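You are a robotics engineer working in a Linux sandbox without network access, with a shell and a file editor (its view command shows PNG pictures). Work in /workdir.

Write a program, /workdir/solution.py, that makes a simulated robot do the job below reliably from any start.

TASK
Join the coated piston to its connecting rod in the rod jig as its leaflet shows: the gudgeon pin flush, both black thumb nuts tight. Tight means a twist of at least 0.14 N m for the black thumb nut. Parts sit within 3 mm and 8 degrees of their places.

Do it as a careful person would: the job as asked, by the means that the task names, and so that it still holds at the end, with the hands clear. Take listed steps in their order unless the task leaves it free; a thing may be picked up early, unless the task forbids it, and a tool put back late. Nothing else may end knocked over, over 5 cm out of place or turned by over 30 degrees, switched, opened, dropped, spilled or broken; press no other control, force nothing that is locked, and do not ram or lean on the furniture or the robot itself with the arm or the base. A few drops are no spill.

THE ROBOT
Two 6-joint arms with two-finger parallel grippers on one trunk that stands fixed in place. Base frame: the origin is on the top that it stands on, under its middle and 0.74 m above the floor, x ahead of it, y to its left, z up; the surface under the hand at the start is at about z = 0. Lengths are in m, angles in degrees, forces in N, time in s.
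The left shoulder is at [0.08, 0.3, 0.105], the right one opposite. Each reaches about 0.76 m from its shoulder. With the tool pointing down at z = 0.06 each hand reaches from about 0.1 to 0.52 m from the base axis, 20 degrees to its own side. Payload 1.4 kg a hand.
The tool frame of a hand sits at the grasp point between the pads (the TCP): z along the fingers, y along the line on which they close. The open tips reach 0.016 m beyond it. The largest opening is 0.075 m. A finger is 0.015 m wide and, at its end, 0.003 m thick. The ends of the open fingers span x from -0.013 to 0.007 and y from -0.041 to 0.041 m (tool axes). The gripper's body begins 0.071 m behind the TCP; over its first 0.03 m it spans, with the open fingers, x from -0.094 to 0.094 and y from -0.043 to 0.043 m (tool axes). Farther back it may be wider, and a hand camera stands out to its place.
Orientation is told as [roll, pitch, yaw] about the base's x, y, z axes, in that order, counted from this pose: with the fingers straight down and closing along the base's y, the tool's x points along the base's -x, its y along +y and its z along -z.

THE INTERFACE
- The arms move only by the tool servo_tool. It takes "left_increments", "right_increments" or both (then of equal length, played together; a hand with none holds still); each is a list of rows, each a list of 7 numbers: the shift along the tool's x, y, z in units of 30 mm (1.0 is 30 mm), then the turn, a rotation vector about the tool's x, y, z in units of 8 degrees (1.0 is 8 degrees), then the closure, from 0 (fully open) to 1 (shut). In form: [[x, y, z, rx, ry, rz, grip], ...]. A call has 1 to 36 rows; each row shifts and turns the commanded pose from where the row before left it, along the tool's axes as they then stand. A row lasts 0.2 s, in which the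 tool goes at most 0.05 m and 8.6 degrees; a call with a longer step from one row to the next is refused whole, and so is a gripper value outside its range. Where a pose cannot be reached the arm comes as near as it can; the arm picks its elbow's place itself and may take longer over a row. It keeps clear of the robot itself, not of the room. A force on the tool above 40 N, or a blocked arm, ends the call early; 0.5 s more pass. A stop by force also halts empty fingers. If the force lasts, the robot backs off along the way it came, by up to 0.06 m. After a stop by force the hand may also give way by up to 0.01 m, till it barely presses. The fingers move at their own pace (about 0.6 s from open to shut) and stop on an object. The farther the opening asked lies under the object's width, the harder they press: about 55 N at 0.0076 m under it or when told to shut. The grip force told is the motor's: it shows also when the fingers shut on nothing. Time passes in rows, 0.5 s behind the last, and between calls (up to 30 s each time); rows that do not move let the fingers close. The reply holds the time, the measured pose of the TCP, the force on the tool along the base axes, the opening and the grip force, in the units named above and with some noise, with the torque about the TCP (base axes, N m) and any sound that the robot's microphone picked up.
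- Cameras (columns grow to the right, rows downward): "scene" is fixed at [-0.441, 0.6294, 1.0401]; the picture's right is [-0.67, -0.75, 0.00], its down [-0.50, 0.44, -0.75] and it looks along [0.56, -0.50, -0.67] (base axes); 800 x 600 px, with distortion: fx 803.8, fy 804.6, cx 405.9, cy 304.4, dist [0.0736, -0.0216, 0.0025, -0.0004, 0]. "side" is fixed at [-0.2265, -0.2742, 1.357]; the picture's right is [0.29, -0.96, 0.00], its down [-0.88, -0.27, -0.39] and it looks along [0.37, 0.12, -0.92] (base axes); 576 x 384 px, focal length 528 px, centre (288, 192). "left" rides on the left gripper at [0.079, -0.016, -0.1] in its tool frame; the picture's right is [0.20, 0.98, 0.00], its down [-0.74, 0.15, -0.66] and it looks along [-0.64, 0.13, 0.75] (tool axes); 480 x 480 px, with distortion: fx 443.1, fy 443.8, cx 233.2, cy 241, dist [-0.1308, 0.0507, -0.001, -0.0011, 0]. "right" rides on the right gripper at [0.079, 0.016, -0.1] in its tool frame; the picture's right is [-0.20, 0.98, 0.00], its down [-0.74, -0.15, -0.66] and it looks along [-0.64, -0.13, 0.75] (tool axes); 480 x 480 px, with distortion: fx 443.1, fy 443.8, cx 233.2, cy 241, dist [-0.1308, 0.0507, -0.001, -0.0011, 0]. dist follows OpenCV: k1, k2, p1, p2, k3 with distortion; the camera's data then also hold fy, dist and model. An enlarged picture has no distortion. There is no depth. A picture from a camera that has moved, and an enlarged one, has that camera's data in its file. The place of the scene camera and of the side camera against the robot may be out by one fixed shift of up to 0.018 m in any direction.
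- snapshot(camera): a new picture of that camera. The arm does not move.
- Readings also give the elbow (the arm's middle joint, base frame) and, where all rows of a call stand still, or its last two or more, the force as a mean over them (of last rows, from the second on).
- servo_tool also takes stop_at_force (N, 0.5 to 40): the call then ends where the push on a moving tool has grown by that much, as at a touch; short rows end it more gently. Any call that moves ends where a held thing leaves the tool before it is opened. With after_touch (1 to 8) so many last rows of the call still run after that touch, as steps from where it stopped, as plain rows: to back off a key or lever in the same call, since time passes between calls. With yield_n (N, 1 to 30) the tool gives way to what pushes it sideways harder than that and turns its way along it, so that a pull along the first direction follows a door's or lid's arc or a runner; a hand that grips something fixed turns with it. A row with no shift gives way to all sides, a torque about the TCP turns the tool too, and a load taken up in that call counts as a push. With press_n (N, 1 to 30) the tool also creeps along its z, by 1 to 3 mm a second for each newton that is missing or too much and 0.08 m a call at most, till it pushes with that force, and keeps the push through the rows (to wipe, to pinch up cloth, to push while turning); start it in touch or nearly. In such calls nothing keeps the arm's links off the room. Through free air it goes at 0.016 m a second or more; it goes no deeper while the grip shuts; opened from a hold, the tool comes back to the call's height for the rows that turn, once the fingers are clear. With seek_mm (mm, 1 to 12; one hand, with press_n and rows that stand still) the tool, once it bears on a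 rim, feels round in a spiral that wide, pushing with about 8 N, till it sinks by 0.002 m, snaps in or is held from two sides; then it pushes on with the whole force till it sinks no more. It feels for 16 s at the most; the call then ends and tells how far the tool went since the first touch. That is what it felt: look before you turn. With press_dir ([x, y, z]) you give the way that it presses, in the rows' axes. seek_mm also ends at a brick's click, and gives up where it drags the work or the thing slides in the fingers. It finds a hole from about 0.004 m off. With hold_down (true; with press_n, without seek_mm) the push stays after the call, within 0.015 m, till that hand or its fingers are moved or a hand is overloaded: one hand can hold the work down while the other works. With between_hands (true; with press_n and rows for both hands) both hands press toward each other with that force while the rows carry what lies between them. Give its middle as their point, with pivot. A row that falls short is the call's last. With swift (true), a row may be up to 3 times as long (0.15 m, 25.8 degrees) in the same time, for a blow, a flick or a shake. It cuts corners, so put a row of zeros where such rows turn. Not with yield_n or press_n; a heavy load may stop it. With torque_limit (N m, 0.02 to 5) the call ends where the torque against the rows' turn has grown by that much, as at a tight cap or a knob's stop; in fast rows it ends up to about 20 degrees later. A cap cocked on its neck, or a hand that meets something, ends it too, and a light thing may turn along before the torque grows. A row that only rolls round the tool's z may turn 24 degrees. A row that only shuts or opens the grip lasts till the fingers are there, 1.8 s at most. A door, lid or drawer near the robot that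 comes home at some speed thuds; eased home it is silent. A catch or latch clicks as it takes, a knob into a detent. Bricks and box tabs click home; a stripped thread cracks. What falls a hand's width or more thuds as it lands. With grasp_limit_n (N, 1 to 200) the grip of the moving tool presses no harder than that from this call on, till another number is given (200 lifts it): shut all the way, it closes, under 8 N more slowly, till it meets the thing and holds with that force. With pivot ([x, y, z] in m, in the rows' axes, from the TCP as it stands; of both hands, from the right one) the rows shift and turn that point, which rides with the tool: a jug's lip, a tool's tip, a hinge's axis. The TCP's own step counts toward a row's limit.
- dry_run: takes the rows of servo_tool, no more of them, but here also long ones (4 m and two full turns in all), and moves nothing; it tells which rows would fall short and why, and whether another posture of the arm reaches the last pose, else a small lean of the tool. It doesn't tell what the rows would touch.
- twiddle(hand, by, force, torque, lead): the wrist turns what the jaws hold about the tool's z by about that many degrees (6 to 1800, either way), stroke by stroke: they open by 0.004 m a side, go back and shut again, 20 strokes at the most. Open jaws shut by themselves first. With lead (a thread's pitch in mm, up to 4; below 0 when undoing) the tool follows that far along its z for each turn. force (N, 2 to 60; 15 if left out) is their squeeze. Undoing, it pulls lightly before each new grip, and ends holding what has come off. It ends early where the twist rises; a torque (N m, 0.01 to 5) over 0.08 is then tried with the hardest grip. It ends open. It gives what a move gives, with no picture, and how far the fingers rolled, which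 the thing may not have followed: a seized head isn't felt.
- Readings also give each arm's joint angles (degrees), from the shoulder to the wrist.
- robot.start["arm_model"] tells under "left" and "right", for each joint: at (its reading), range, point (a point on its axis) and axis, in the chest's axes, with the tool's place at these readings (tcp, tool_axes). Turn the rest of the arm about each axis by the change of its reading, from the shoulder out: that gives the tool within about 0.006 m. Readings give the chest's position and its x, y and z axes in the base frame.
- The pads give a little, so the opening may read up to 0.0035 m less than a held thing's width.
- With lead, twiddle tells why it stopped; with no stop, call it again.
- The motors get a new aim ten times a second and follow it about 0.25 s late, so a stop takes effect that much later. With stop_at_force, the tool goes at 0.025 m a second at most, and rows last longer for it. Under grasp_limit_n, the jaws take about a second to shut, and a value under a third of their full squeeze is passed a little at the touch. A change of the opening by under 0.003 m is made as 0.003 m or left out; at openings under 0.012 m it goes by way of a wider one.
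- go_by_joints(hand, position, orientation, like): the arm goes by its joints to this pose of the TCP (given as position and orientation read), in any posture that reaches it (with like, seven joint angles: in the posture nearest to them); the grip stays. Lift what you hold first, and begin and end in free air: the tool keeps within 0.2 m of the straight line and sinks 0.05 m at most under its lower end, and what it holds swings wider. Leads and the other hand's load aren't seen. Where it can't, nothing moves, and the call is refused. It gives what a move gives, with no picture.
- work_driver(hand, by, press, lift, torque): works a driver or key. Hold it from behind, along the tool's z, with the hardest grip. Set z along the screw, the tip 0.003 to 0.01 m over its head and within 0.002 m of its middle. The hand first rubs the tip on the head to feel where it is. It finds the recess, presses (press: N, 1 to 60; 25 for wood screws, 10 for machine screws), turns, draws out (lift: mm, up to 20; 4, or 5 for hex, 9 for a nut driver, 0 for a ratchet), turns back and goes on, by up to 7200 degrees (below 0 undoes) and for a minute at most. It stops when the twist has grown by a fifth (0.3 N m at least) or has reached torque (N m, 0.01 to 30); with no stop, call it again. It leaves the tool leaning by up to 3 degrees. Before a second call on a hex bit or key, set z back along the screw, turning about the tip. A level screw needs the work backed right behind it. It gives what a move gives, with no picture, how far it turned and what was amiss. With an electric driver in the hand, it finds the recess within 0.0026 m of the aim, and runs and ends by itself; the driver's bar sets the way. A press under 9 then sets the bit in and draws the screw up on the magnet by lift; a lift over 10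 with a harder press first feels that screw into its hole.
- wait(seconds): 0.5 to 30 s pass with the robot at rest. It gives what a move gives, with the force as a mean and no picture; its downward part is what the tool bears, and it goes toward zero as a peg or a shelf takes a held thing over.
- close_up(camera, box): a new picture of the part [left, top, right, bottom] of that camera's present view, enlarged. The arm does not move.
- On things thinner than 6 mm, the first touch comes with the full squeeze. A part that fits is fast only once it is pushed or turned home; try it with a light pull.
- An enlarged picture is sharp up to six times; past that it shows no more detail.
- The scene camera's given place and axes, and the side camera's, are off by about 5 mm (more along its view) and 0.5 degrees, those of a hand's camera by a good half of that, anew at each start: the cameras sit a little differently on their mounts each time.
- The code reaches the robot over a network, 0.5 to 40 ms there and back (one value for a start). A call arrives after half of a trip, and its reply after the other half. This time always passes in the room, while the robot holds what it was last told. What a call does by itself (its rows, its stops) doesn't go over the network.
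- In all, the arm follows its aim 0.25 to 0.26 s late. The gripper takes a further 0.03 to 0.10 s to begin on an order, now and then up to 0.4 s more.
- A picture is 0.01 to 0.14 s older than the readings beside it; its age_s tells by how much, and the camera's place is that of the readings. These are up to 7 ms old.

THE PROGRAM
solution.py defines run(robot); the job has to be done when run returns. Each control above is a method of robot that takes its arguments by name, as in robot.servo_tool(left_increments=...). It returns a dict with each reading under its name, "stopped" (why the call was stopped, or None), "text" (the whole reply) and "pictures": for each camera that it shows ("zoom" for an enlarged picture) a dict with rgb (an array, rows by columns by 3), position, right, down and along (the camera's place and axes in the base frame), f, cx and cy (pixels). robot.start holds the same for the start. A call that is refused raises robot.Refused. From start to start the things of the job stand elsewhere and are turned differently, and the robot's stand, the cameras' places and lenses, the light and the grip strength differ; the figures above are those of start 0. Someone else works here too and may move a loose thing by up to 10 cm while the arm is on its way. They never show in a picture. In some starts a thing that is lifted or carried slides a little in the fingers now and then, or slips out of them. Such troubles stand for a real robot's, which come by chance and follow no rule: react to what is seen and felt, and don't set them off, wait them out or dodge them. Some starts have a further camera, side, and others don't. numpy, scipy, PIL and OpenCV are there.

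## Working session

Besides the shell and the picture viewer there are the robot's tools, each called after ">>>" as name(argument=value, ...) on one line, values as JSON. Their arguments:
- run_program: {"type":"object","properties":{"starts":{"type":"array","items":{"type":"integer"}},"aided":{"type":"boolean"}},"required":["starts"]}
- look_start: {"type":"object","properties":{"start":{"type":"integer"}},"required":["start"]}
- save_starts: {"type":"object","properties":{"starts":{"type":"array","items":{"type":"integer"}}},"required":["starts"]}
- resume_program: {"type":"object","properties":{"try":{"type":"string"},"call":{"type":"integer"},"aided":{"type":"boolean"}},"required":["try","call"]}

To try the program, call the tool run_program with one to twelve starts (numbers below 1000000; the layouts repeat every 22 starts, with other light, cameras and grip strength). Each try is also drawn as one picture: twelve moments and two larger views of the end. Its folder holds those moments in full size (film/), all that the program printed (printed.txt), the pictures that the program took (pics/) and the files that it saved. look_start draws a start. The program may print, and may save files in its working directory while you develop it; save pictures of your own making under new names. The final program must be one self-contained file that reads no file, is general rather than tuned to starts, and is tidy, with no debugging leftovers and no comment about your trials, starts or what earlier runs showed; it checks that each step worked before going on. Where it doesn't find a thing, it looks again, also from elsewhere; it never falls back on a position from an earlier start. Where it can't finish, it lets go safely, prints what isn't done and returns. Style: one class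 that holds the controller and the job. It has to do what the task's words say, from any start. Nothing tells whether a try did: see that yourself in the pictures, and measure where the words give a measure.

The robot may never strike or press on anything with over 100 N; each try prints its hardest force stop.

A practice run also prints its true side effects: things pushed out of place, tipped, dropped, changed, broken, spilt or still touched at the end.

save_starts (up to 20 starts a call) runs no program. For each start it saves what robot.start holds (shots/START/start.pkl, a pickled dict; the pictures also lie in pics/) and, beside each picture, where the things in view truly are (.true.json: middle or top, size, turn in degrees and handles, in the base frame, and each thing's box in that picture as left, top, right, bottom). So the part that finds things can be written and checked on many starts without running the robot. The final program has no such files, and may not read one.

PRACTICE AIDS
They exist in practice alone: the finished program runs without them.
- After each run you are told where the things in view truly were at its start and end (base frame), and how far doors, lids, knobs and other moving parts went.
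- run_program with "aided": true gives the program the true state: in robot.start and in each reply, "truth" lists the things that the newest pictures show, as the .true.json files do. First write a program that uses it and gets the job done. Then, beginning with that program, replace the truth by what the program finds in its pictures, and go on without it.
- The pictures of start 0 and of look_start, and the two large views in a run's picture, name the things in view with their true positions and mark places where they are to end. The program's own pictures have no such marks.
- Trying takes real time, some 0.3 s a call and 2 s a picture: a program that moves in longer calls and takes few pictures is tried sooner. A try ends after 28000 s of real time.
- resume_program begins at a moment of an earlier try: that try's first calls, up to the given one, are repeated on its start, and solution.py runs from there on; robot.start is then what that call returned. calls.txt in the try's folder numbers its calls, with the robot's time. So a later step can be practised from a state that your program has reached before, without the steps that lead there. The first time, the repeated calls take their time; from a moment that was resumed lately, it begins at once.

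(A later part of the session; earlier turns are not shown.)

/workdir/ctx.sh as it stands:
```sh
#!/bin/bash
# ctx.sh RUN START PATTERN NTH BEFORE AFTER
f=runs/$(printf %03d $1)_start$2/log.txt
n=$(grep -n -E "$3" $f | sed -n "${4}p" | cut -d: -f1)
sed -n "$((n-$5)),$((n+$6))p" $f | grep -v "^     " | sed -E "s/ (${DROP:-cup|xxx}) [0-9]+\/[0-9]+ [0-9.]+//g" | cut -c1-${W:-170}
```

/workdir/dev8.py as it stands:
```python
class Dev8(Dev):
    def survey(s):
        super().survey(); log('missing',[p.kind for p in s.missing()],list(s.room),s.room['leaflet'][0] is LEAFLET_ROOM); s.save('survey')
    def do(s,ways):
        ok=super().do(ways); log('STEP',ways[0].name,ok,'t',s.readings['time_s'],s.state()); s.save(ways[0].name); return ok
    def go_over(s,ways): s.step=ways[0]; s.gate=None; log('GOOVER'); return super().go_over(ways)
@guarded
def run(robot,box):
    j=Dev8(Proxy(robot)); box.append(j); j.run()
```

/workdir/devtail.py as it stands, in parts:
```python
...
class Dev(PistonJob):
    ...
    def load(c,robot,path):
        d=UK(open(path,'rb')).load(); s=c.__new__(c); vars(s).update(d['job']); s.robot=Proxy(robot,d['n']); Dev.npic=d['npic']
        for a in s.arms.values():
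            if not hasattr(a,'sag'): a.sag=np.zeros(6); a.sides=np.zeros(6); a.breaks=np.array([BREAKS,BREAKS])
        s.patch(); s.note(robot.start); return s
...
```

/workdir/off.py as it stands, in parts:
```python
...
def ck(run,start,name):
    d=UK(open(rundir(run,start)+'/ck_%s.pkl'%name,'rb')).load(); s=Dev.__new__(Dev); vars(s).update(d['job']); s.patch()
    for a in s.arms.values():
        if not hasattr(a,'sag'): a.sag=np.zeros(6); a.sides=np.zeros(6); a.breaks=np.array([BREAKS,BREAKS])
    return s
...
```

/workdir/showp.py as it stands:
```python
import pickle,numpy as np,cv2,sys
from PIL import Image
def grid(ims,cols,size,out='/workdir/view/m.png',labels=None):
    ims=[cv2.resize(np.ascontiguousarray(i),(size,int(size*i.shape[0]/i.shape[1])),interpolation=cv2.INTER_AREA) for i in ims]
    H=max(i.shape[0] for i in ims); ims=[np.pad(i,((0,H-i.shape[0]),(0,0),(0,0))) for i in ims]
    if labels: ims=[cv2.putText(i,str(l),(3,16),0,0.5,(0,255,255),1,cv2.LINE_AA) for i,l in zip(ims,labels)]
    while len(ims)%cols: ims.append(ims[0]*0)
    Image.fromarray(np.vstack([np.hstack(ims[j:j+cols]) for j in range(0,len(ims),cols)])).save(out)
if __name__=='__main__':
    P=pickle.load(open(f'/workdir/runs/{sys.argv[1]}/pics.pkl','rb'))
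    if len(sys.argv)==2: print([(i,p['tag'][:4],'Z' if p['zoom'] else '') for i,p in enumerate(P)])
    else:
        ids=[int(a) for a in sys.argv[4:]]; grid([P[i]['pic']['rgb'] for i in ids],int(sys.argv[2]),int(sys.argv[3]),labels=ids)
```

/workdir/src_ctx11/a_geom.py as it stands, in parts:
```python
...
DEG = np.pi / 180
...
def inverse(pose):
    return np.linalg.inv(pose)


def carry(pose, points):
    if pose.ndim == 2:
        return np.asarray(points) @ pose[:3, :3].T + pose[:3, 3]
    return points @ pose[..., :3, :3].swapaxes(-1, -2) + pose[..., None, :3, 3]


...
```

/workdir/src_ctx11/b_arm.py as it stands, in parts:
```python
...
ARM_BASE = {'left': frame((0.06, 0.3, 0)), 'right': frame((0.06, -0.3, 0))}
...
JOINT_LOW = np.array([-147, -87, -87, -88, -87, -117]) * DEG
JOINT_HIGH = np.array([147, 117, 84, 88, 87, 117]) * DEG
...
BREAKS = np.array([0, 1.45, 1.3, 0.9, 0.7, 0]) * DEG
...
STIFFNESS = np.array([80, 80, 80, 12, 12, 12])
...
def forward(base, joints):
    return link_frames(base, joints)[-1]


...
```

```bash
cd /workdir && ./build.sh dev8.py && cat > t92.py <<'EOF'
from off import *
P=pickle.load(open('runs/029_start16/pulses.pkl','rb'))
# find the tap sequence: right hand, z force rising
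idx=[i for i,p in enumerate(P) if p[0]=='right' and p[9][2]>8 and p[8] is None]
print(idx[:5],len(P))
i0=idx[0]-12
for p in P[i0:i0+16]:
    print(p[0],p[4],'read',p[5]/DEG,'cmd-read',(p[3][-1]-p[5])/DEG,'F',p[9],'M',p[10])
print(JOINT_LOW/DEG,JOINT_HIGH/DEG,STIFFNESS,BREAKS/DEG)
EOF
python t92.py; sed -n 1,126p src/b_arm.py | grep -n "def steadiest_move" -A 26
```

```text
[817, 818, 819, 820, 821] 886
left 26 read [ -0.21 -15.3   -5.68  81.2   -0.91  -3.31] cmd-read [ 0.51  0.34  0.19 -0.15 -0.14  0.43] F [-0.6, -0.6, -1.8] M [-0.02, 0.01, 0.01]
right 9 read [-24.71  28.54  17.89  71.29  45.42  51.91] cmd-read [-0.19  0.05  0.54  0.13 -0.18  0.2 ] F [1.6, -0.8, 1.1] M [-0.03, -0.05, 0.03]
right 3 read [-24.7   28.58  17.89  71.3   45.43  51.9 ] cmd-read [-0.2   0.01  0.54  0.12 -0.19  0.22] F [-0.1, 0.7, 0.6] M [0.02, -0.08, -0.03]
right 9 read [-21.81  28.61  22.71  65.6   45.7   55.3 ] cmd-read [ 0.14 -0.09 -0.58  0.31  0.53  0.12] F [-2.3, 0.2, 0.4] M [-0.05, -0.04, 0.02]
left 26 read [-39.88  59.05 -51.7   69.73 -47.44 -45.01] cmd-read [ 0.14  0.02  0.3  -0.24 -0.75  0.13] F [-2.3, 1.5, 0.3] M [0.04, -0.07, 0.02]
right 4 read [-21.79  29.7   23.58  65.59  48.72  55.3 ] cmd-read [ 0.18  0.34 -0.62  0.17  0.72  0.05] F [-3.9, 2.0, 0.3] M [-0.07, -0.02, 0.03]
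right 2 read [-21.81  29.68  23.62  64.93  49.63  55.31] cmd-read [ 0.2   0.15 -0.39  0.51 -0.12  0.03] F [-3.0, 1.2, 0.7] M [0.01, -0.01, 0.0]
right 4 read [-21.89  30.2   23.38  65.32  50.3   54.71] cmd-read [ 0.25  0.65 -0.12 -0.2   0.7  -0.08] F [-1.5, 0.4, 2.4] M [-0.29, -0.02, -0.03]
right 4 read [-22.11  30.21  23.68  64.99  51.03  54.71] cmd-read [ 0.39  0.32  0.21 -0.63  0.29  0.01] F [2.0, -1.0, 2.2] M [-0.43, -0.02, -0.05]
right 4 read [-22.42  30.69  23.49  65.63  52.09  53.7 ] cmd-read [ 0.49  1.08  0.06 -0.78 -0.06  0.05] F [-3.5, 0.7, 4.1] M [-0.52, -0.06, -0.14]
right 4 read [-22.71  30.5   23.95  65.13  52.81  53.8 ] cmd-read [ 0.46  0.83  0.7  -1.53 -0.49  0.2 ] F [0.0, -1.8, 5.3] M [-0.82, 0.01, 0.13]
right 4 read [-22.78  30.22  24.34  64.62  52.99  53.79] cmd-read [ 0.24  0.91  1.13 -1.98 -0.29  0.1 ] F [1.8, -2.9, 6.4] M [-0.96, 0.24, 0.32]
right 4 read [-23.06  30.91  23.83  65.63  53.71  53.01] cmd-read [ 0.45  1.62  1.08 -1.95 -0.7  -0.14] F [-1.4, -1.4, 8.7] M [-1.03, 0.07, 0.11]
right 4 read [-23.18  30.58  24.3   65.01  53.99  52.99] cmd-read [ 0.3   1.33  1.51 -2.67 -1.    0.01] F [0.5, -1.5, 8.6] M [-1.16, 0.22, 0.31]
right 4 read [-23.3   29.71  25.28  63.48  54.21  53.9 ] cmd-read [ 0.29  1.87  1.37 -2.04 -1.51 -0.41] F [0.2, -1.0, 10.1] M [-1.17, 0.24, 0.3]
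right 4 read [-23.4   30.14  24.92  64.02  54.4   53.82] cmd-read [ 0.28  2.22  1.48 -2.04 -1.77 -0.79] F [1.8, -1.9, 11.2] M [-1.24, 0.35, 0.35]
[-147.  -87.  -87.  -88.  -87. -117.] [147. 117.  84.  88.  87. 117.] [80 80 80 12 12 12] [0.   1.45 1.3  0.9  0.7  0.  ]
106:def steadiest_move(effects, gap):
107-    """The move that closes a gap, given in tolerances, with those joints whose jumps disturb it least."""
108-    options = effects * JOINT_SETS[:, None]
109-    normal = options.swapaxes(1, 2) @ options + np.eye(6) / (4 * DEG) ** 2
110-    moves = np.linalg.solve(normal, options.swapaxes(1, 2) @ gap[:, None])
111-    left = np.linalg.norm(gap - (options @ moves)[..., 0], axis=1)
112-    noise = JOINT_SETS * (JUMPS + 0.25 * np.minimum(np.abs(moves[..., 0]), DEG)) * np.linalg.norm(effects, axis=0)
113-    return moves[np.argmin(np.sum(noise ** 2, axis=1) + left ** 2 + 100 * np.maximum(left - 0.7, 0)), :, 0]
114-
115-
116-def backed(tools, length):
117-    """Tool poses drawn back: straight up, unless they lean far."""
118-    moved = np.array(tools)
119-    moved[..., :3, 3] += length * np.where(tools[..., 2:3, 2] < -0.89, EZ, -tools[..., :3, 2])
120-    return moved
121-
122-
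123-def joint_steps(start, goal, length):
124-    """Joint angles from start to goal, in steps that move the hand by about a length."""
125-    count = int(np.abs((goal - start) * LEVERS).sum() / length) + 1
126-    return np.linspace(start, goal, count + 1)[1:]
```

```bash
cd /workdir && python off.py 29 3 420 16:516,517,518,521,531,545
```

```text
(no output)
```

View /workdir/view/m.png

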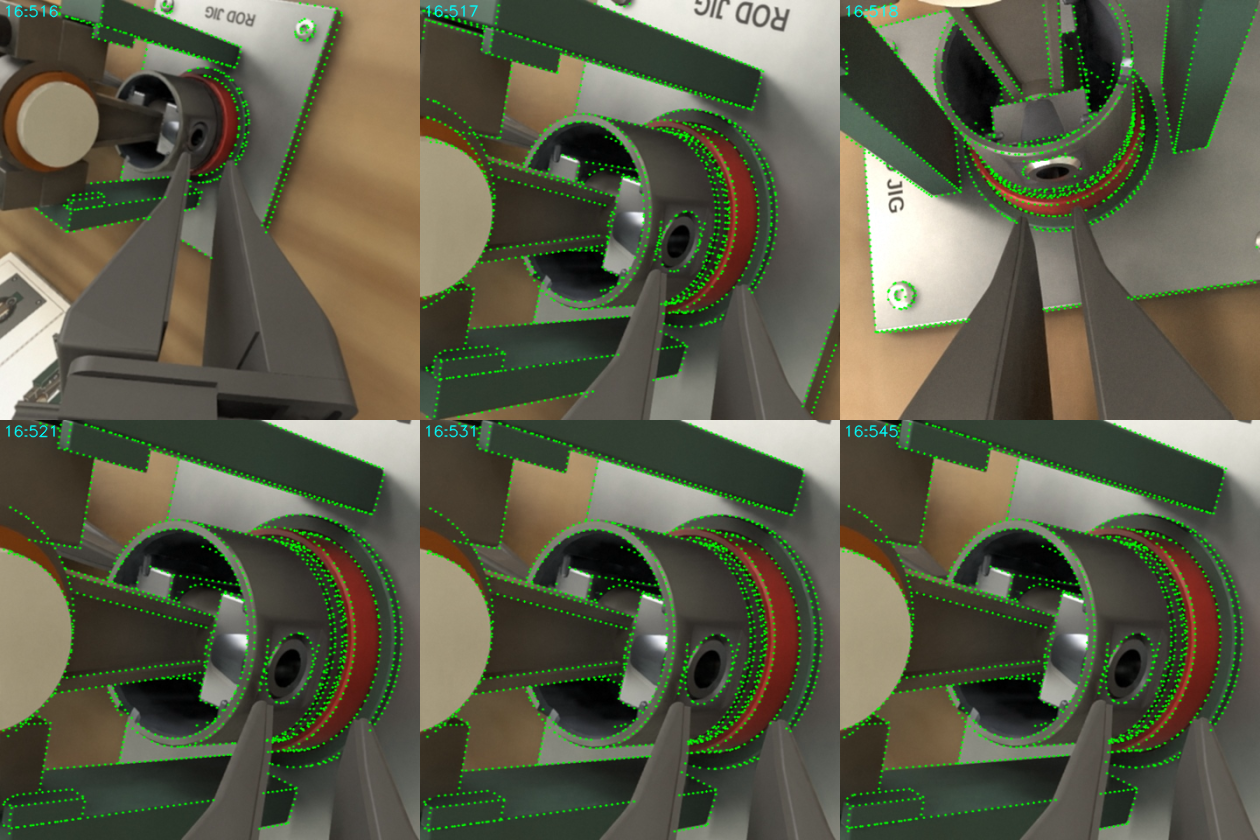

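```bash
cd /workdir && cat > t93.py <<'EOF'
from off import *
run=int(sys.argv[1])
for d in sorted(glob.glob('runs/%03d_start*'%run)):
    P=pickle.load(open(d+'/pulses.pkl','rb')); st=int(d.split('start')[1]); J=ck(run,st,'survey').jig.pose; ev=[]
    for i,p in enumerate(P):
        F,M=np.array(p[9]),np.array(p[10])
        if np.linalg.norm(M)>.6 or np.linalg.norm(F)>13:
            T=forward(ARM_BASE[p[0]],p[5]); pos=carry(inverse(J),T[:3,3])*1e3
            if ev and i-ev[-1][1]<6 and ev[-1][2]==p[0]:
                ev[-1][1]=i; ev[-1][7]+=1
                if np.linalg.norm(M)+np.linalg.norm(F)/20>np.linalg.norm(ev[-1][6])+np.linalg.norm(ev[-1][5])/20: ev[-1][4:7]=pos,F,M
            else: ev.append([i,i,p[0],p[8],pos,F,M,1])
    print('start',st,len(P))
    for e in ev: print('  ',e[0],e[1],'n',e[7],e[2],e[3],'pos',e[4].round(),'F',e[5].round(),'M',e[6].round(1))
EOF
python t93.py 29
```

```text
start 0 952
start 11 1388
start 12 595
start 14 876
start 15 921
   4 4 n 1 left None pos [ 19.  99. 157.] F [-6. 10. -5.] M [-0. -0.  0.]
start 16 886
   815 841 n 27 right None pos [ -1. -40.  56.] F [ 4. -3. 12.] M [-1.4  0.3  0.4]
   854 881 n 28 right None pos [ -0. -45.  60.] F [ 4. -3. 13.] M [-1.4  0.3  0.4]
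start 17 966
start 18 796
start 2 628
   285 303 n 18 right None pos [ -0. -40.  45.] F [-0.  1. 10.] M [-0.9 -0.1 -0.1]
start 4 903
start 7 576
start 9 968
```

```bash
cd /workdir && DROP="cup|pis|rod" W=150 ./ctx.sh 29 0 "not where it was" 1 4 8; echo; DROP="cup|rod" W=150 ./ctx.sh 29 14 "not where it was" 1 6 48 | grep -v "settle True"
```

```text
  grip right 40.5 -> 40.5 0.1
  #266 r   jig 67/108 4.6 spo 76/320 1.0
  settle True 1 2.2 -> [ 0.03 -0.50  0.18 | 0.05 -0.23 -0.12] F [-1.2, -2.6, -0.9]
  #267 r   jig 70/117 4.5 !spo* 17/314 8.9
TROUBLE the spool is not where it was
REGROUP journal
  ident spool True 0.55 #269 score 0.70 shown 1.00 colour 0.99 around 0.00 [ 309.77 -230.46   13.2 ]
regrouped; missing []
 open_up spool right 14.4 room 2.0 1s
 open_up spool right 11.0 room 2.0 1s
PICK spool RELAY right 16.7 at [ 310.02 -230.76   15.36] tilts [44, 32] tcp [ -0.9  -13.92   5.08] z [ 0.12  0.71 -0.7 ] x [-0.12  0.71  0.7 ] way Non
  grip right 42.1 -> 40.5 0.1
  #270 r   spo 63/336 1.7

CHECKPOINT cup call 161 t 288.3 cpu 90
 open_up piston right 13.9 room 2.0 1s
PICK piston piston left 18.5 at [271.37 169.8    0.13] tilts [29, 30] tcp [-4.51  1.49 43.82] z [ 0.47 -0.16 -0.87] x [-0.82  0.27 -0.5 ] way [0. 0. 1
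  grip left 61.5 -> 62.0 0.0
  #59 l   jig 70/378 2.2 !pis* 1/932 1.5
TROUBLE the piston is not where it was
REGROUP piston
  ident piston False 0.55 #62 score 0.51 shown 1.00 colour 1.00 around 0.05 [186.24 201.84  42.23]
  ident piston False 0.55 #63 score 0.52 shown 1.00 colour 1.00 around 0.05 [186.27 201.77  42.3 ]
  bearings #64 l None  AFTER jig 70/378 2.2 !pis* 1/932 1.5
  ident piston True 0.45 #65 score 0.77 shown 1.00 colour 0.98 around 0.02 [184.42 200.12  45.71]
regrouped; missing []
 open_up piston right 13.9 room 2.0 1s
 open_up piston left 11.0 room 2.0 1s
PICK piston RELAY right 16.7 at [184.31 200.35  47.08] tilts [51, 26] tcp [ 2.61 -4.52  4.53] z [-0.38  0.66  0.64] x [ 0.32 -0.56  0.77] way None cpu
  grip right 61.6 -> 61.5 0.0
  #66 r   pis* 44/636 16.8
  #67 r   !pis* 39/655 10.5
TROUBLE the piston is not where it was
REGROUP piston
  ident piston False 0.55 #69 score 0.41 shown 0.95 colour 1.00 around 0.30 [184.84 205.14  32.75]
  ident piston False 0.55 #70 score 0.41 shown 0.95 colour 1.00 around 0.29 [184.77 205.21  33.64]
  bearings #71 l None  AFTER !pis* 39/655 10.5
  ident piston True 0.45 #72 score 0.46 shown 0.99 colour 1.00 around 0.04 [186.49 201.18  44.64]
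regrouped; missing []
 open_up piston right 13.9 room 2.0 1s
 open_up piston left 11.0 room 2.0 1s
PICK piston RELAY left 16.7 at [186.16 201.07  45.98] tilts [30, 46] tcp [-0.45 -0.   24.78] z [-0.5  -0.    0.87] x [-0.87 -0.   -0.5 ] way None cpu 
  grip left 61.6 -> 62.0 0.1
  #73 l   pis 80/180 0.9
  #74 l   pis 76/184 0.9
  #75 l   pis 77/190 1.0
  grip left 0.0 -> 51.4 46.3
  #76 l   pis 79/252 0.6
  #77 l   jig 67/116 5.8 pis 78/253 1.4
  grip left 57.6 -> 57.4 0.0
  #78 l   jig 63/58 4.6 pis* 57/511 12.4
 open_up piston left 13.5 room 2.0 1s
PICK piston RELAY right 18.6 at [295.58  99.29  25.14] tilts [36, 51] tcp [10.07  3.32 43.23] z [-0.86 -0.28 -0.42] x [ 0.4   0.13 -0.91] way None cpu
  grip right 61.5 -> 61.5 0.0
  #79 r   pis* 50/579 18.8
  #80 r   pis 48/566 2.3
  #81 r   pis 48/549 0.8
  grip right 0.0 -> 0.0 22.7
TROUBLE the piston is not in the hand
REGROUP piston
```

View /workdir/runs/029_start0/film.png

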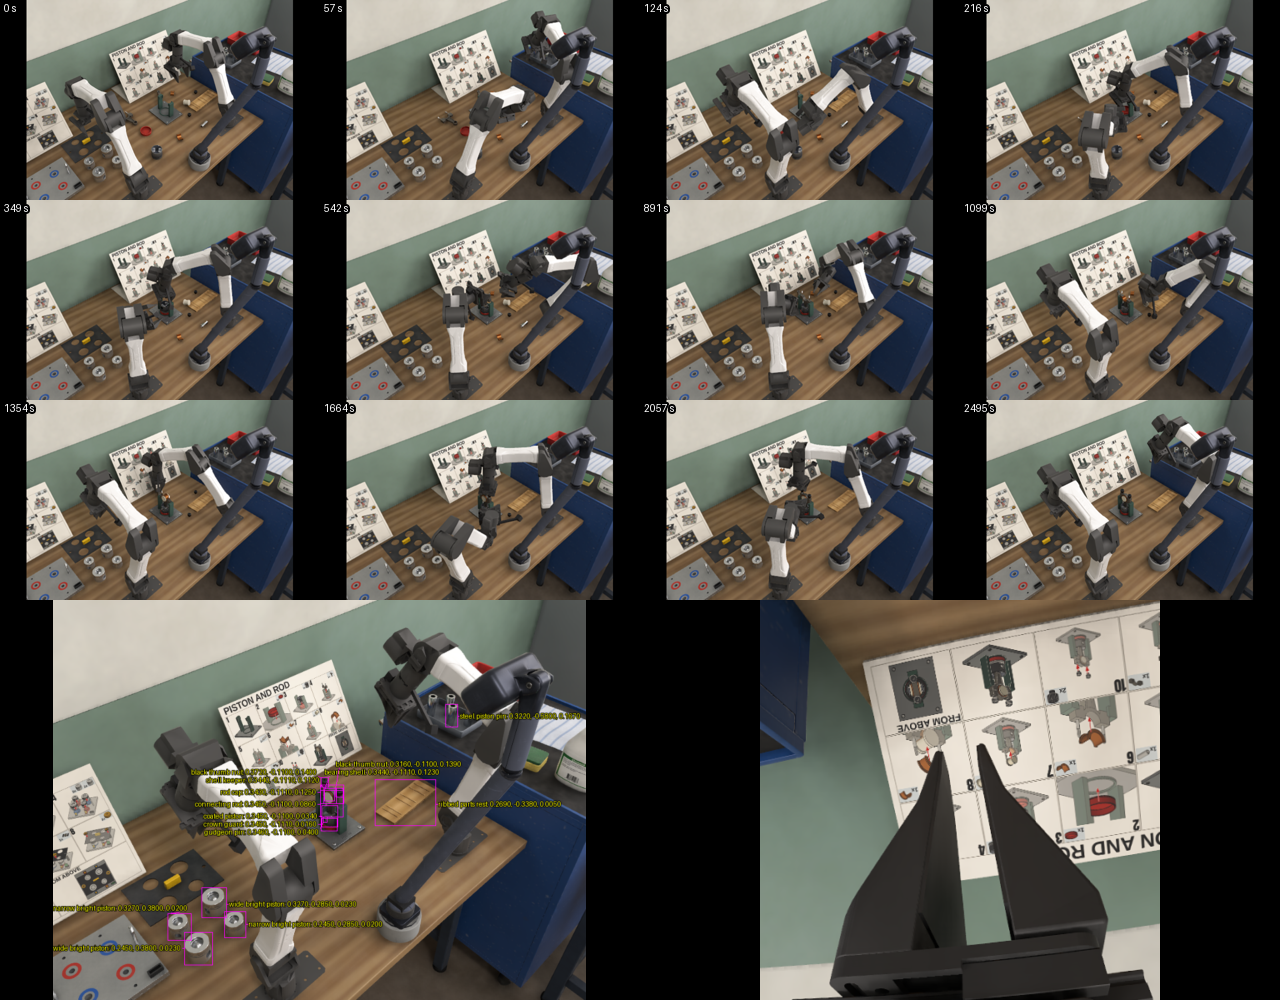

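```bash
cd /workdir && ls runs/029_start0/film/; python - <<'EOF'
import cv2,glob,numpy as np
fs=sorted(f for f in glob.glob('runs/029_start0/film/*') if 'png' in f or 'jpg' in f)[:12]
ims=[cv2.imread(f) for f in fs]; print([i.shape for i in ims][:2])
cr=[cv2.resize(i[235:365,465:610],None,fx=1.7,fy=1.7) for i in ims]
cv2.imwrite('view/m2.png',np.vstack([np.hstack(cr[:6]),np.hstack(cr[6:12])]))
EOF
grep -E "^STEP|^PICK" runs/029_start0/log.txt | cut -c1-150; python off.py 29 4 330 14:65,66,67,72,78,79,80,81
```

```text
00_0s.png
01_57s.png
02_124s.png
03_216s.png
04_349s.png
05_542s.png
06_891s.png
07_1099s.png
08_1354s.png
09_1664s.png
10_2057s.png
11_2495s.png
[(400, 640, 3), (400, 640, 3)]
PICK cup cup right 16.9 at [304.43  71.64   0.08] tilts [14, 15] tcp [-2.67  0.   21.95] z [ 0.26  0.   -0.97] x [-0.97  0.   -0.26] way [0. 0. 1.] cp
STEP cup True t 257.4 
PICK piston piston right 20.5 at [152.39 127.95   0.35] tilts [20, 20] tcp [-4.07  1.34 44.61] z [ 0.32 -0.11 -0.94] x [-0.89  0.29 -0.34] way [0. 0. 
STEP piston True t 403.4 
PICK rod rod left 15.4 at [386.24  77.62   7.85] tilts [5, 95] tcp [ 0.   10.   87.11] z [ 0.   -1.    0.09] x [ 0.   -0.09 -1.  ] way [0. 0. 1.] cpu 
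STEP rod True t 592.0 
PICK pin gudgeon pin right 16.7 at [ 135.21 -187.75    8.11] tilts [13, 29] tcp [-5.15 18.    8.92] z [ 0.5   0.   -0.87] x [ 0. -1. -0.] way [0. 1. 0
STEP gudgeon pin True t 884.3 
PICK shell lower shell right 19.6 at [153.51 -25.61  19.5 ] tilts [20, 19] tcp [ 9.84  0.   -0.23] z [ 0.34  0.   -0.94] x [-0.94  0.   -0.34] way [0.
STEP lower shell True t 1022.5 
PICK spool journal right 19.2 at [ 308.17 -231.93   19.9 ] tilts [17, 19] tcp [-4.29  0.    3.01] z [ 0.34  0.   -0.94] x [-0.94  0.   -0.34] way [0. 
PICK spool RELAY right 16.7 at [ 310.02 -230.76   15.36] tilts [44, 32] tcp [ -0.9  -13.92   5.08] z [ 0.12  0.71 -0.7 ] x [-0.12  0.71  0.7 ] way Non
PICK spool journal right 21.3 at [190.68 -69.66  15.97] tilts [2, 39] tcp [-5.06  0.    1.37] z [ 0.64  0.   -0.77] x [-0.77  0.   -0.64] way [0. 0. 1
STEP journal True t 1227.8 
PICK shell upper shell right 13.5 at [ 432.35 -237.6     1.32] tilts [11, 13] tcp [  3.05   0.   -29.4 ] z [-0.26  0.    0.97] x [0.97 0.   0.26] way 
STEP upper shell True t 1323.2 
PICK cap cap right 11.6 at [ 470.35 -168.6     0.12] tilts [10, 9] tcp [23.   0.  22.1] z [ 0.17  0.   -0.98] x [-0.98  0.   -0.17] way [0. 0. 1.] cpu
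STEP cap True t 1509.3 
PICK nut near nut right 17.9 at [ 336.3  -345.53    0.11] tilts [13, 13] tcp [-5.43 -3.14 21.95] z [ 0.22  0.13 -0.97] x [-0.84 -0.48 -0.26] way [0. 0
STEP near nut True t 1897.4 
PICK nut far nut right 18.0 at [ 233.29 -176.55    0.05] tilts [14, 15] tcp [-5.43 -3.14 21.95] z [ 0.22  0.13 -0.97] x [-0.84 -0.48 -0.26] way [0. 0.
STEP far nut True t 2329.8 
STEP near nut True t 2407.0 
STEP gudgeon pin True t 2481.1 
```

View /workdir/view/m2.png

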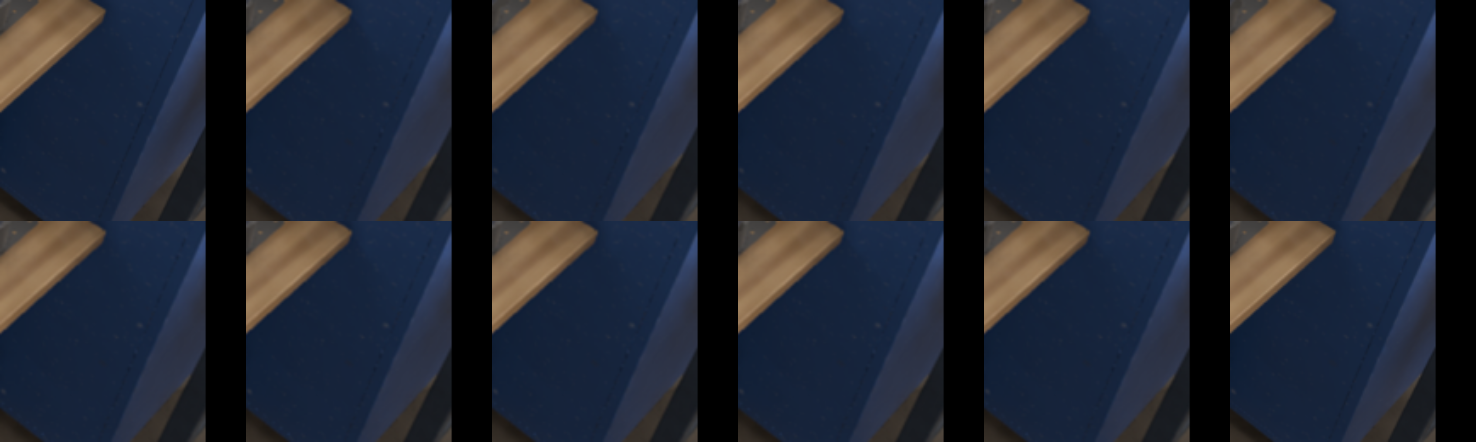

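View /workdir/view/m.png

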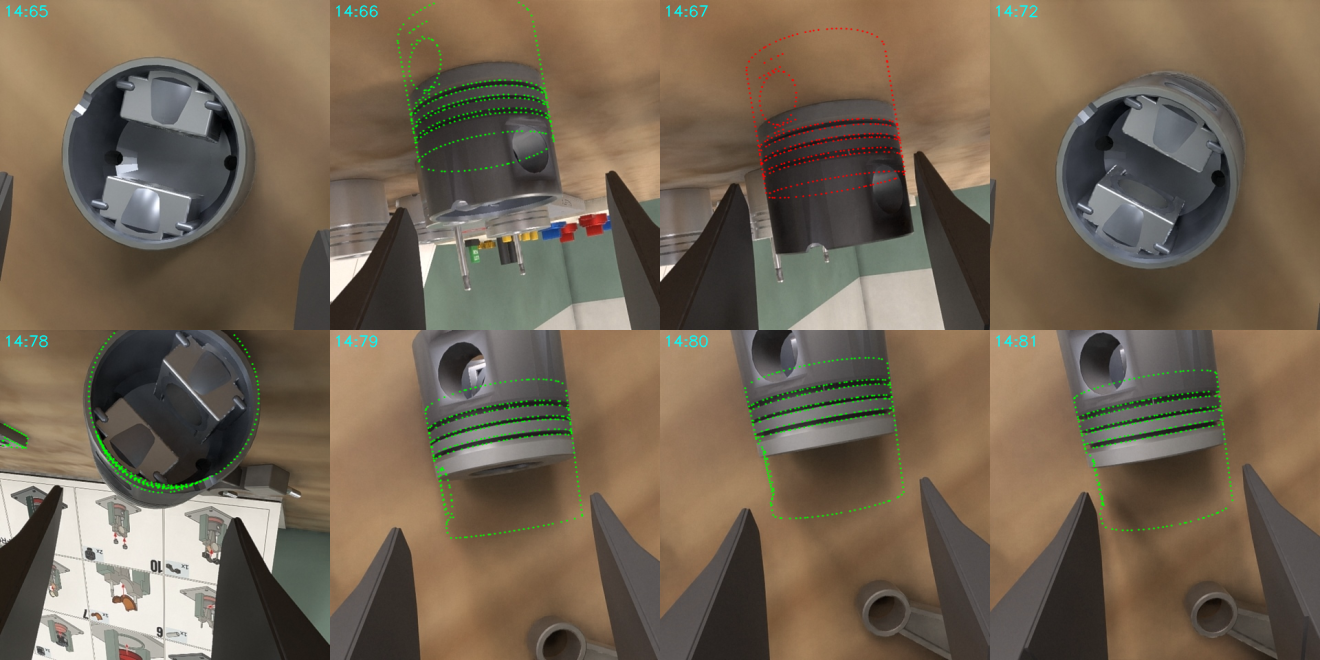

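```bash
cd /workdir && sed -n 60,172p src/c_find.py; cat src/h_parts.py; python - <<'EOF'
import cv2,glob,numpy as np
fs=sorted(f for f in glob.glob('runs/029_start0/film/*'))[:12]
ims=[cv2.imread(f) for f in fs]
cr=[cv2.resize(i[150:250,350:470],None,fx=2,fy=2) for i in ims]
cv2.imwrite('view/m2.png',np.vstack([np.hstack(cr[:6]),np.hstack(cr[6:12])]))
EOF
```

```text
    density = cv2.GaussianBlur(likeness, (0, 0), size * pixels_per_metre(view, ray_at_height(view, view.size / 2, 0)) / 3)
    spots = []
    for _ in range(count):
        _, best, _, pixel = cv2.minMaxLoc(density)
        if best < 0.1:
            break
        spots.append(ray_at_height(view, pixel, height))
        cv2.circle(density, pixel, int(size * pixels_per_metre(view, spots[-1])), 0, -1)
    return spots


# ---------------------------------------------------------------- finding things

def search(view, shape, poses, screens, slack, reach, keep=3):
    """Slides a shape over a picture in each of some poses and fits the likeliest; gives fits, best first."""
    slid = []
    for pose in poses:
        middle = carry(pose, shape.middle)
        scale = pixels_per_metre(view, middle)
        shrink = int(np.clip(shape.radius * scale / 30 + 0.7, 1, 4))
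        shift, score = best_shift(view, [(shape, pose)], screens, min(reach * scale, 160), shrink)
        slid.append((score, sideways(view, middle, shift) @ pose, shrink))
    fits = []
    for _, pose, shrink in sorted(slid, key=lambda each: -each[0])[:keep]:
        reaches = (5 * shrink, 4 * shrink, 2 + shrink, 3)
        result = fit([view], [(shape, pose)], screens, frame(carry(pose, shape.middle)), slack, reaches, spacing=2 + shrink)
        result.pose = result.move @ pose
        fits.append(result)
    return sorted(fits, key=lambda each: -each.score)


def imagined_view(eye, point, size):
    """The view that a camera would have of what lies round a point."""
    return Record(pose=frame(eye, axes_along(point - eye)), focal=np.full(2, 480 * np.linalg.norm(point - eye) / size),
                  centre=np.full(2, 240), size=np.full(2, 480), screens=[])


def blur(view, bodies, screens, point, limit=LEANING):
    """The covariance that even the best fit of some bodies to a view is left with, as their meshes are not exact."""
    scale, sight = pixels_per_metre(view, point), point - view.pose[:3, 3]
    points, along = visible_edges(view, bodies, screens, 3 * MM * scale)
    radius, gloss = max((shape.radius, shape.gloss) for shape, _ in bodies)
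    effects = edge_jacobian(view, frame(point), points, edge_pixels(view, points, along)[1]) / (gloss * EDGE_ERROR * scale)
    depth = np.r_[sight, 0, 0, 0] * (0.15 if radius >= JIG.radius else 0.4) * gloss * MM / radius
    return np.linalg.inv(effects.T @ effects + np.diag(1 / limit ** 2)) + np.outer(depth, depth)


def locate(view, shape, pose, screens, prior, slack, rng):
    """Fits a shape whose pose has a covariance, starting from as many guesses as some slack calls for."""
    pivot = frame(carry(pose, shape.middle))
    scale = pixels_per_metre(view, pivot[:3, 3])
    shift, turn = slack[:3].max(), np.linalg.norm(slack[3:]) * shape.radius
    starts = [np.eye(4)]
    if max(shift, turn) * scale > 3:
        twists = [np.zeros(6), *rng.multivariate_normal(np.zeros(6), prior, int(min(turn * scale, 40)))]
        poses = [pivot @ twist_pose(twist) @ inverse(pivot) @ pose for twist in twists]
        starts += [each.pose @ inverse(pose) for each in search(view, shape, poses, screens, 2 * slack, 3 * shift, 4)[:2]]
    fits = [fit([view], [(shape, pose)], screens, pivot, prior, (7, 4, 3), start, 4) for start in starts]
    return max(fits, key=lambda each: each.score - 0.002 * each.twist @ np.linalg.solve(prior, each.twist))


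def colour_match(view, likeness, shape, pose, known):
    """Of a shape in a view: the share that shows, how much it has a colour, and how much its surroundings have."""
    inside = silhouette(view, [(shape, pose)])
    around = widened(inside, 5 * MM * pixels_per_metre(view, carry(pose, shape.middle))) & ~widened(inside, 1.5)
    spots = project(view, carry(pose, shape.points))
    framed = ((spots > 0) & (spots < view.size)).all(1).mean()
    shown = inside & ~known
    return (framed * shown.sum() / (inside.sum() + 1), likeness[shown].sum() / (shown.sum() + 1),
            likeness[around & ~known].sum() / (around.sum() + 1))


def lying_poses(kind, rests, spot):
    """The poses, unlike each other, that a part can have at a spot of the table."""
    poses = []
    for rest in rests:
        spins = np.isclose((rest @ KINDS[kind].alike @ inverse(rest))[:, 2, 2], 1).sum()
        poses += [on_table(SHAPES[kind], turned(EZ, yaw) @ rest, spot) for yaw in range(0, 360 // spins, 15)]
    return poses


def lowered(eye, shape, pose, floor=0.0):
    """Slides a part along the line from an eye till it touches a floor."""
    ray = carry(pose, shape.middle) - eye
    return frame(ray / ray[2] * (floor - carry(pose, shape.points)[:, 2].min())) @ pose


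def quest_for(kind, manner):
    """How a kind of part is sought: as it usually lies, or in any turn, at a first look or again. Gives the turns and
    their slack, and the score and the share of the part that have to show."""
    score, shown = dict(usual=(0.5, 0.7), thorough=(0.55, 0.9), again=(LEAST_SCORE, 0.7))[manner]
    if manner == 'usual':
        return Record(rests=KINDS[kind].rests, slack=KINDS[kind].slack, score=score, shown=shown)
    return Record(rests=KINDS[kind].rests + KINDS[kind].rare, slack=LEANING, score=score, shown=shown)


def part_fit(view, kind, poses, slack, reach, keep):
    """The best fit of a kind of part to a prepared view, with how much of it shows and how its colour agrees."""
    shape, likeness = SHAPES[kind], view.colours[KINDS[kind].colour]
    fits = search(view, shape, poses, [], slack, reach, keep)
    for result in fits:
        result.shown, result.colour, result.around = colour_match(view, likeness, shape, result.pose, view.known)
        usual = nearest_up(kind, KINDS[kind].rests, result.pose)[2] > 0.8
        result.merit = result.score * np.sqrt(result.shown) * (result.colour - result.around + 0.3) * (0.8 + 0.2 * usual)
    return max(fits, key=lambda each: each.merit)


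def standing_out(view, scale):
    """How much each pixel differs in brightness from those about 15 mm round it."""
    light = cv2.resize(view.rgb.mean(2).astype(np.uint8), None, fx=500 / scale, fy=500 / scale, interpolation=cv2.INTER_AREA)
    usual = cv2.resize(cv2.medianBlur(light, 17), view.rgb.shape[1::-1])
    differs = ramp(np.abs(hues(view)[..., 2] - np.log(usual + 8.0)), 0.06, 0.16).astype(np.float32)
    return cv2.morphologyEx(differs, cv2.MORPH_CLOSE, np.ones((int(scale * 4 * MM) | 1,) * 2))

    # ------------------------------------------------------------ finding the parts

    def prepare(self, view):
        """Adds to a view its colours, and marks the pixels that show known things."""
        view.screens = view.screens + [(POSTS, self.jig.pose)] + self.things(self.jig)
        view.colours = colour_maps(view, self.wood[view.camera])
        view.known = silhouette(view, view.screens + [self.room['furniture'], self.room['leaflet']], 3)
        plate = silhouette(view, [(JIG, self.jig.pose)], 2) & ~view.known
        if plate.any():
            lines, scale = np.zeros(plate.shape, np.uint8), pixels_per_metre(view, self.jig.pose[:3, 3])
            for spot in project(view, visible_edges(view, [(JIG, self.jig.pose)], [], 2)[0]):
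                cv2.circle(lines, spot.round().astype(int), int(2 * MM * scale) + 1, 1, -1)
            differs = standing_out(view, scale) * (lines == 0)
            for colour in ('grey', 'black', 'white'):
                view.colours[colour][plate] *= differs[plate]
        for likeness in view.colours.values():
            likeness *= ~view.known

    def floors(self, shape, pose):
        """The heights that a part can rest on where it is: the table's, and the plate's or the tray's if it is over them."""
        floors = [0.0]
        for (support, place), height in (((JIG, self.jig.pose), PLATE), (self.room.get('tray', (TRAY, None)), TRAY_HEIGHT)):
            if place is not None:
                over = np.abs(carry(inverse(place) @ pose, shape.points)[:, :2]) < support.points[:, :2].max(0) + 3 * MM
                floors += [height * MM] * int(over.all(1).any())
        return floors

    def found(self, part, pose, eye):
        """Takes a pose for a loose part, slid along the line from an eye onto what it rests on."""
        floors, lowest = self.floors(part.shape, pose), carry(pose, part.shape.points)[:, 2].min()
        part.pose = lowered(eye, part.shape, pose, min(floors, key=lambda floor: abs(floor - lowest)))
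        self.unsettle(part, [4, 4, 0.7 if len(floors) == 1 else 3], [4, 4, 5], anew=True)

    def missing(self):
        return [part for part in self.parts if part.pose is None]

    def candidates(self, view, kind, quest):
        """Fits of a kind of part at those spots of the work area where a view shows its colour."""
        shape, fits = SHAPES[kind], []
        likeness = view.colours[KINDS[kind].colour] * silhouette(view, [(WORK_AREA, self.jig.pose)])
        for spot in blob_spots(view, likeness, shape.radius, shape.radius / 2, 5):
            fits.append(part_fit(view, kind, lying_poses(kind, quest.rests, spot), quest.slack, 0.7 * shape.radius, 2))
        return sorted((each for each in fits if each.shown > 0.6 and each.score > 0.3 and each.merit > 0.22),
                      key=lambda each: -each.merit)

    def identify(self, hand, part, quest, pose):
        """Enlarges a supposed part; tells whether it is that one. What only may be it is noted as a hunch."""
        middle = carry(pose, part.shape.middle)
        view = self.picture(hand, middle, 2 * part.shape.radius + 0.03)
        self.prepare(view)
        best = part_fit(view, part.kind, [pose] + lying_poses(part.kind, quest.rests, middle), quest.slack, 0.012, 4)
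        stands_out = best.colour > best.around + 0.25 or KINDS[part.kind].colour != 'white'
        if best.score < 0.33 or best.shown < 0.5 or best.colour < 0.3 or not stands_out:
            return False
        if best.score < quest.score or best.shown < quest.shown:
            self.note_hunch(hand, part, lowered(view.pose[:3, 3], part.shape, best.pose), view.pose[:3, 3])
            return False
        for kind in {other.kind for other in self.missing() if other.shape.radius > part.shape.radius}:
            rival = part_fit(view, kind, lying_poses(kind, KINDS[kind].rests, middle), KINDS[kind].slack, 0.025, 3)
            if rival.score > LEAST_SCORE and rival.colour > 0.3 and rival.merit > 0.8 * best.merit:
                if np.linalg.norm(carry(rival.pose, SHAPES[kind].middle) - middle) < 0.6 * SHAPES[kind].radius:
                    return False
        self.found(part, best.pose, view.pose[:3, 3])
        return True

    def note_hunch(self, hand, part, pose, eye):
        hunch = Record(hand=hand, kind=part.kind, pose=pose, middle=carry(pose, part.shape.middle), eye=eye, fresh=True)
        if not any((each.hand, each.kind) == (hand, part.kind) and np.linalg.norm(each.middle - hunch.middle) < 0.02
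                   for each in self.hunches):
            self.hunches.append(hunch)

    def clutter(self, hand, joints, hunch):
        """How much of a hunch a hand's camera would have mixed up with known things; its old side counts as all."""
        eye = (forward(self.arms[hand].base, joints) @ self.arms[hand].mount)[:3, 3]
        view = imagined_view(eye, hunch.middle, 0.2)
        mixed = silhouette(view, [(POSTS, self.jig.pose), *self.things(self.jig)], 8)
        old = angle_between(eye - hunch.middle, hunch.eye - hunch.middle) < 20
        return mixed[silhouette(view, [(SHAPES[hunch.kind], hunch.pose)])].mean() + old

    def follow_up(self, hand):
        """Looks again at a hand's hunches, each from another side."""
        for hunch in self.hunches:
            parts = [part for part in self.missing() if part.kind == hunch.kind]
            if parts and hunch.hand == hand and hunch.fresh:
                hunch.fresh, options = False, self.viewpoints(hand, hunch.middle, (0.2, 0.28), (50, 90))[:60]
                if len(options) and self.travel(hand, min(options, key=lambda joints: self.clutter(hand, joints, hunch))):
                    self.take_bearings(hand)
                    self.identify(hand, parts[0], quest_for(hunch.kind, 'again'), hunch.pose)

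    def examine(self, view, manner='usual'):
        """Finds those missing parts that a new view shows."""
        self.find_tray(view)
        self.prepare(view)
        for part in self.missing():
            quest = quest_for(part.kind, manner)
            if any(self.identify(view.camera, part, quest, each.pose) for each in self.candidates(view, part.kind, quest)[:2]):
                self.place_view(view)
                self.prepare(view)

    def scan(self, hand, cells, manner):
        """Looks for the missing parts at some spots of the table; gives the spots that were not seen."""
        if self.missing() and len(cells):
            for view in self.scanning_views(hand, cells):
                cells = cells[~self.cells_shown(view, cells, view.screens)]
                self.examine(view, manner)
                if manner == 'thorough':
                    self.follow_up(hand)
                if not self.missing():
                    break
        return cells

    def survey(self):
        """Finds the jig, learns both arms' errors from it and finds the parts."""
        self.find_jig()
        self.room['unseen'] = (WORK_AREA, self.jig.pose)
        cells = self.table_cells()
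        for hand in HANDS:
            for view in self.calibrating_views(hand):
                cells = cells[~self.cells_shown(view, cells, view.screens)]
                self.examine(view)
            near = cells[:, 1] > (0.05 if hand == 'left' else -1)
            cells = np.r_[cells[~near], self.scan(hand, cells[near], 'usual')]
            self.park(hand)
        self.recover()

    def recover(self, spot=None):
        """Looks for the missing parts, in any turn that they can lie in: round a spot first, then all over the table."""
        self.room['unseen'] = (WORK_AREA, self.jig.pose)
        everywhere = self.table_cells()
        near = [] if spot is None else everywhere[np.linalg.norm((everywhere - spot)[:, :2], axis=1) < 0.125]
        for cells in (near, everywhere):
            for hand in HANDS if len(near) and spot[1] > 0.05 else HANDS[::-1]:
                if self.missing() and len(cells):
                    cells = self.scan(hand, cells, 'thorough')
                    self.park(hand)
        del self.room['unseen'], self.hunches[:]
```

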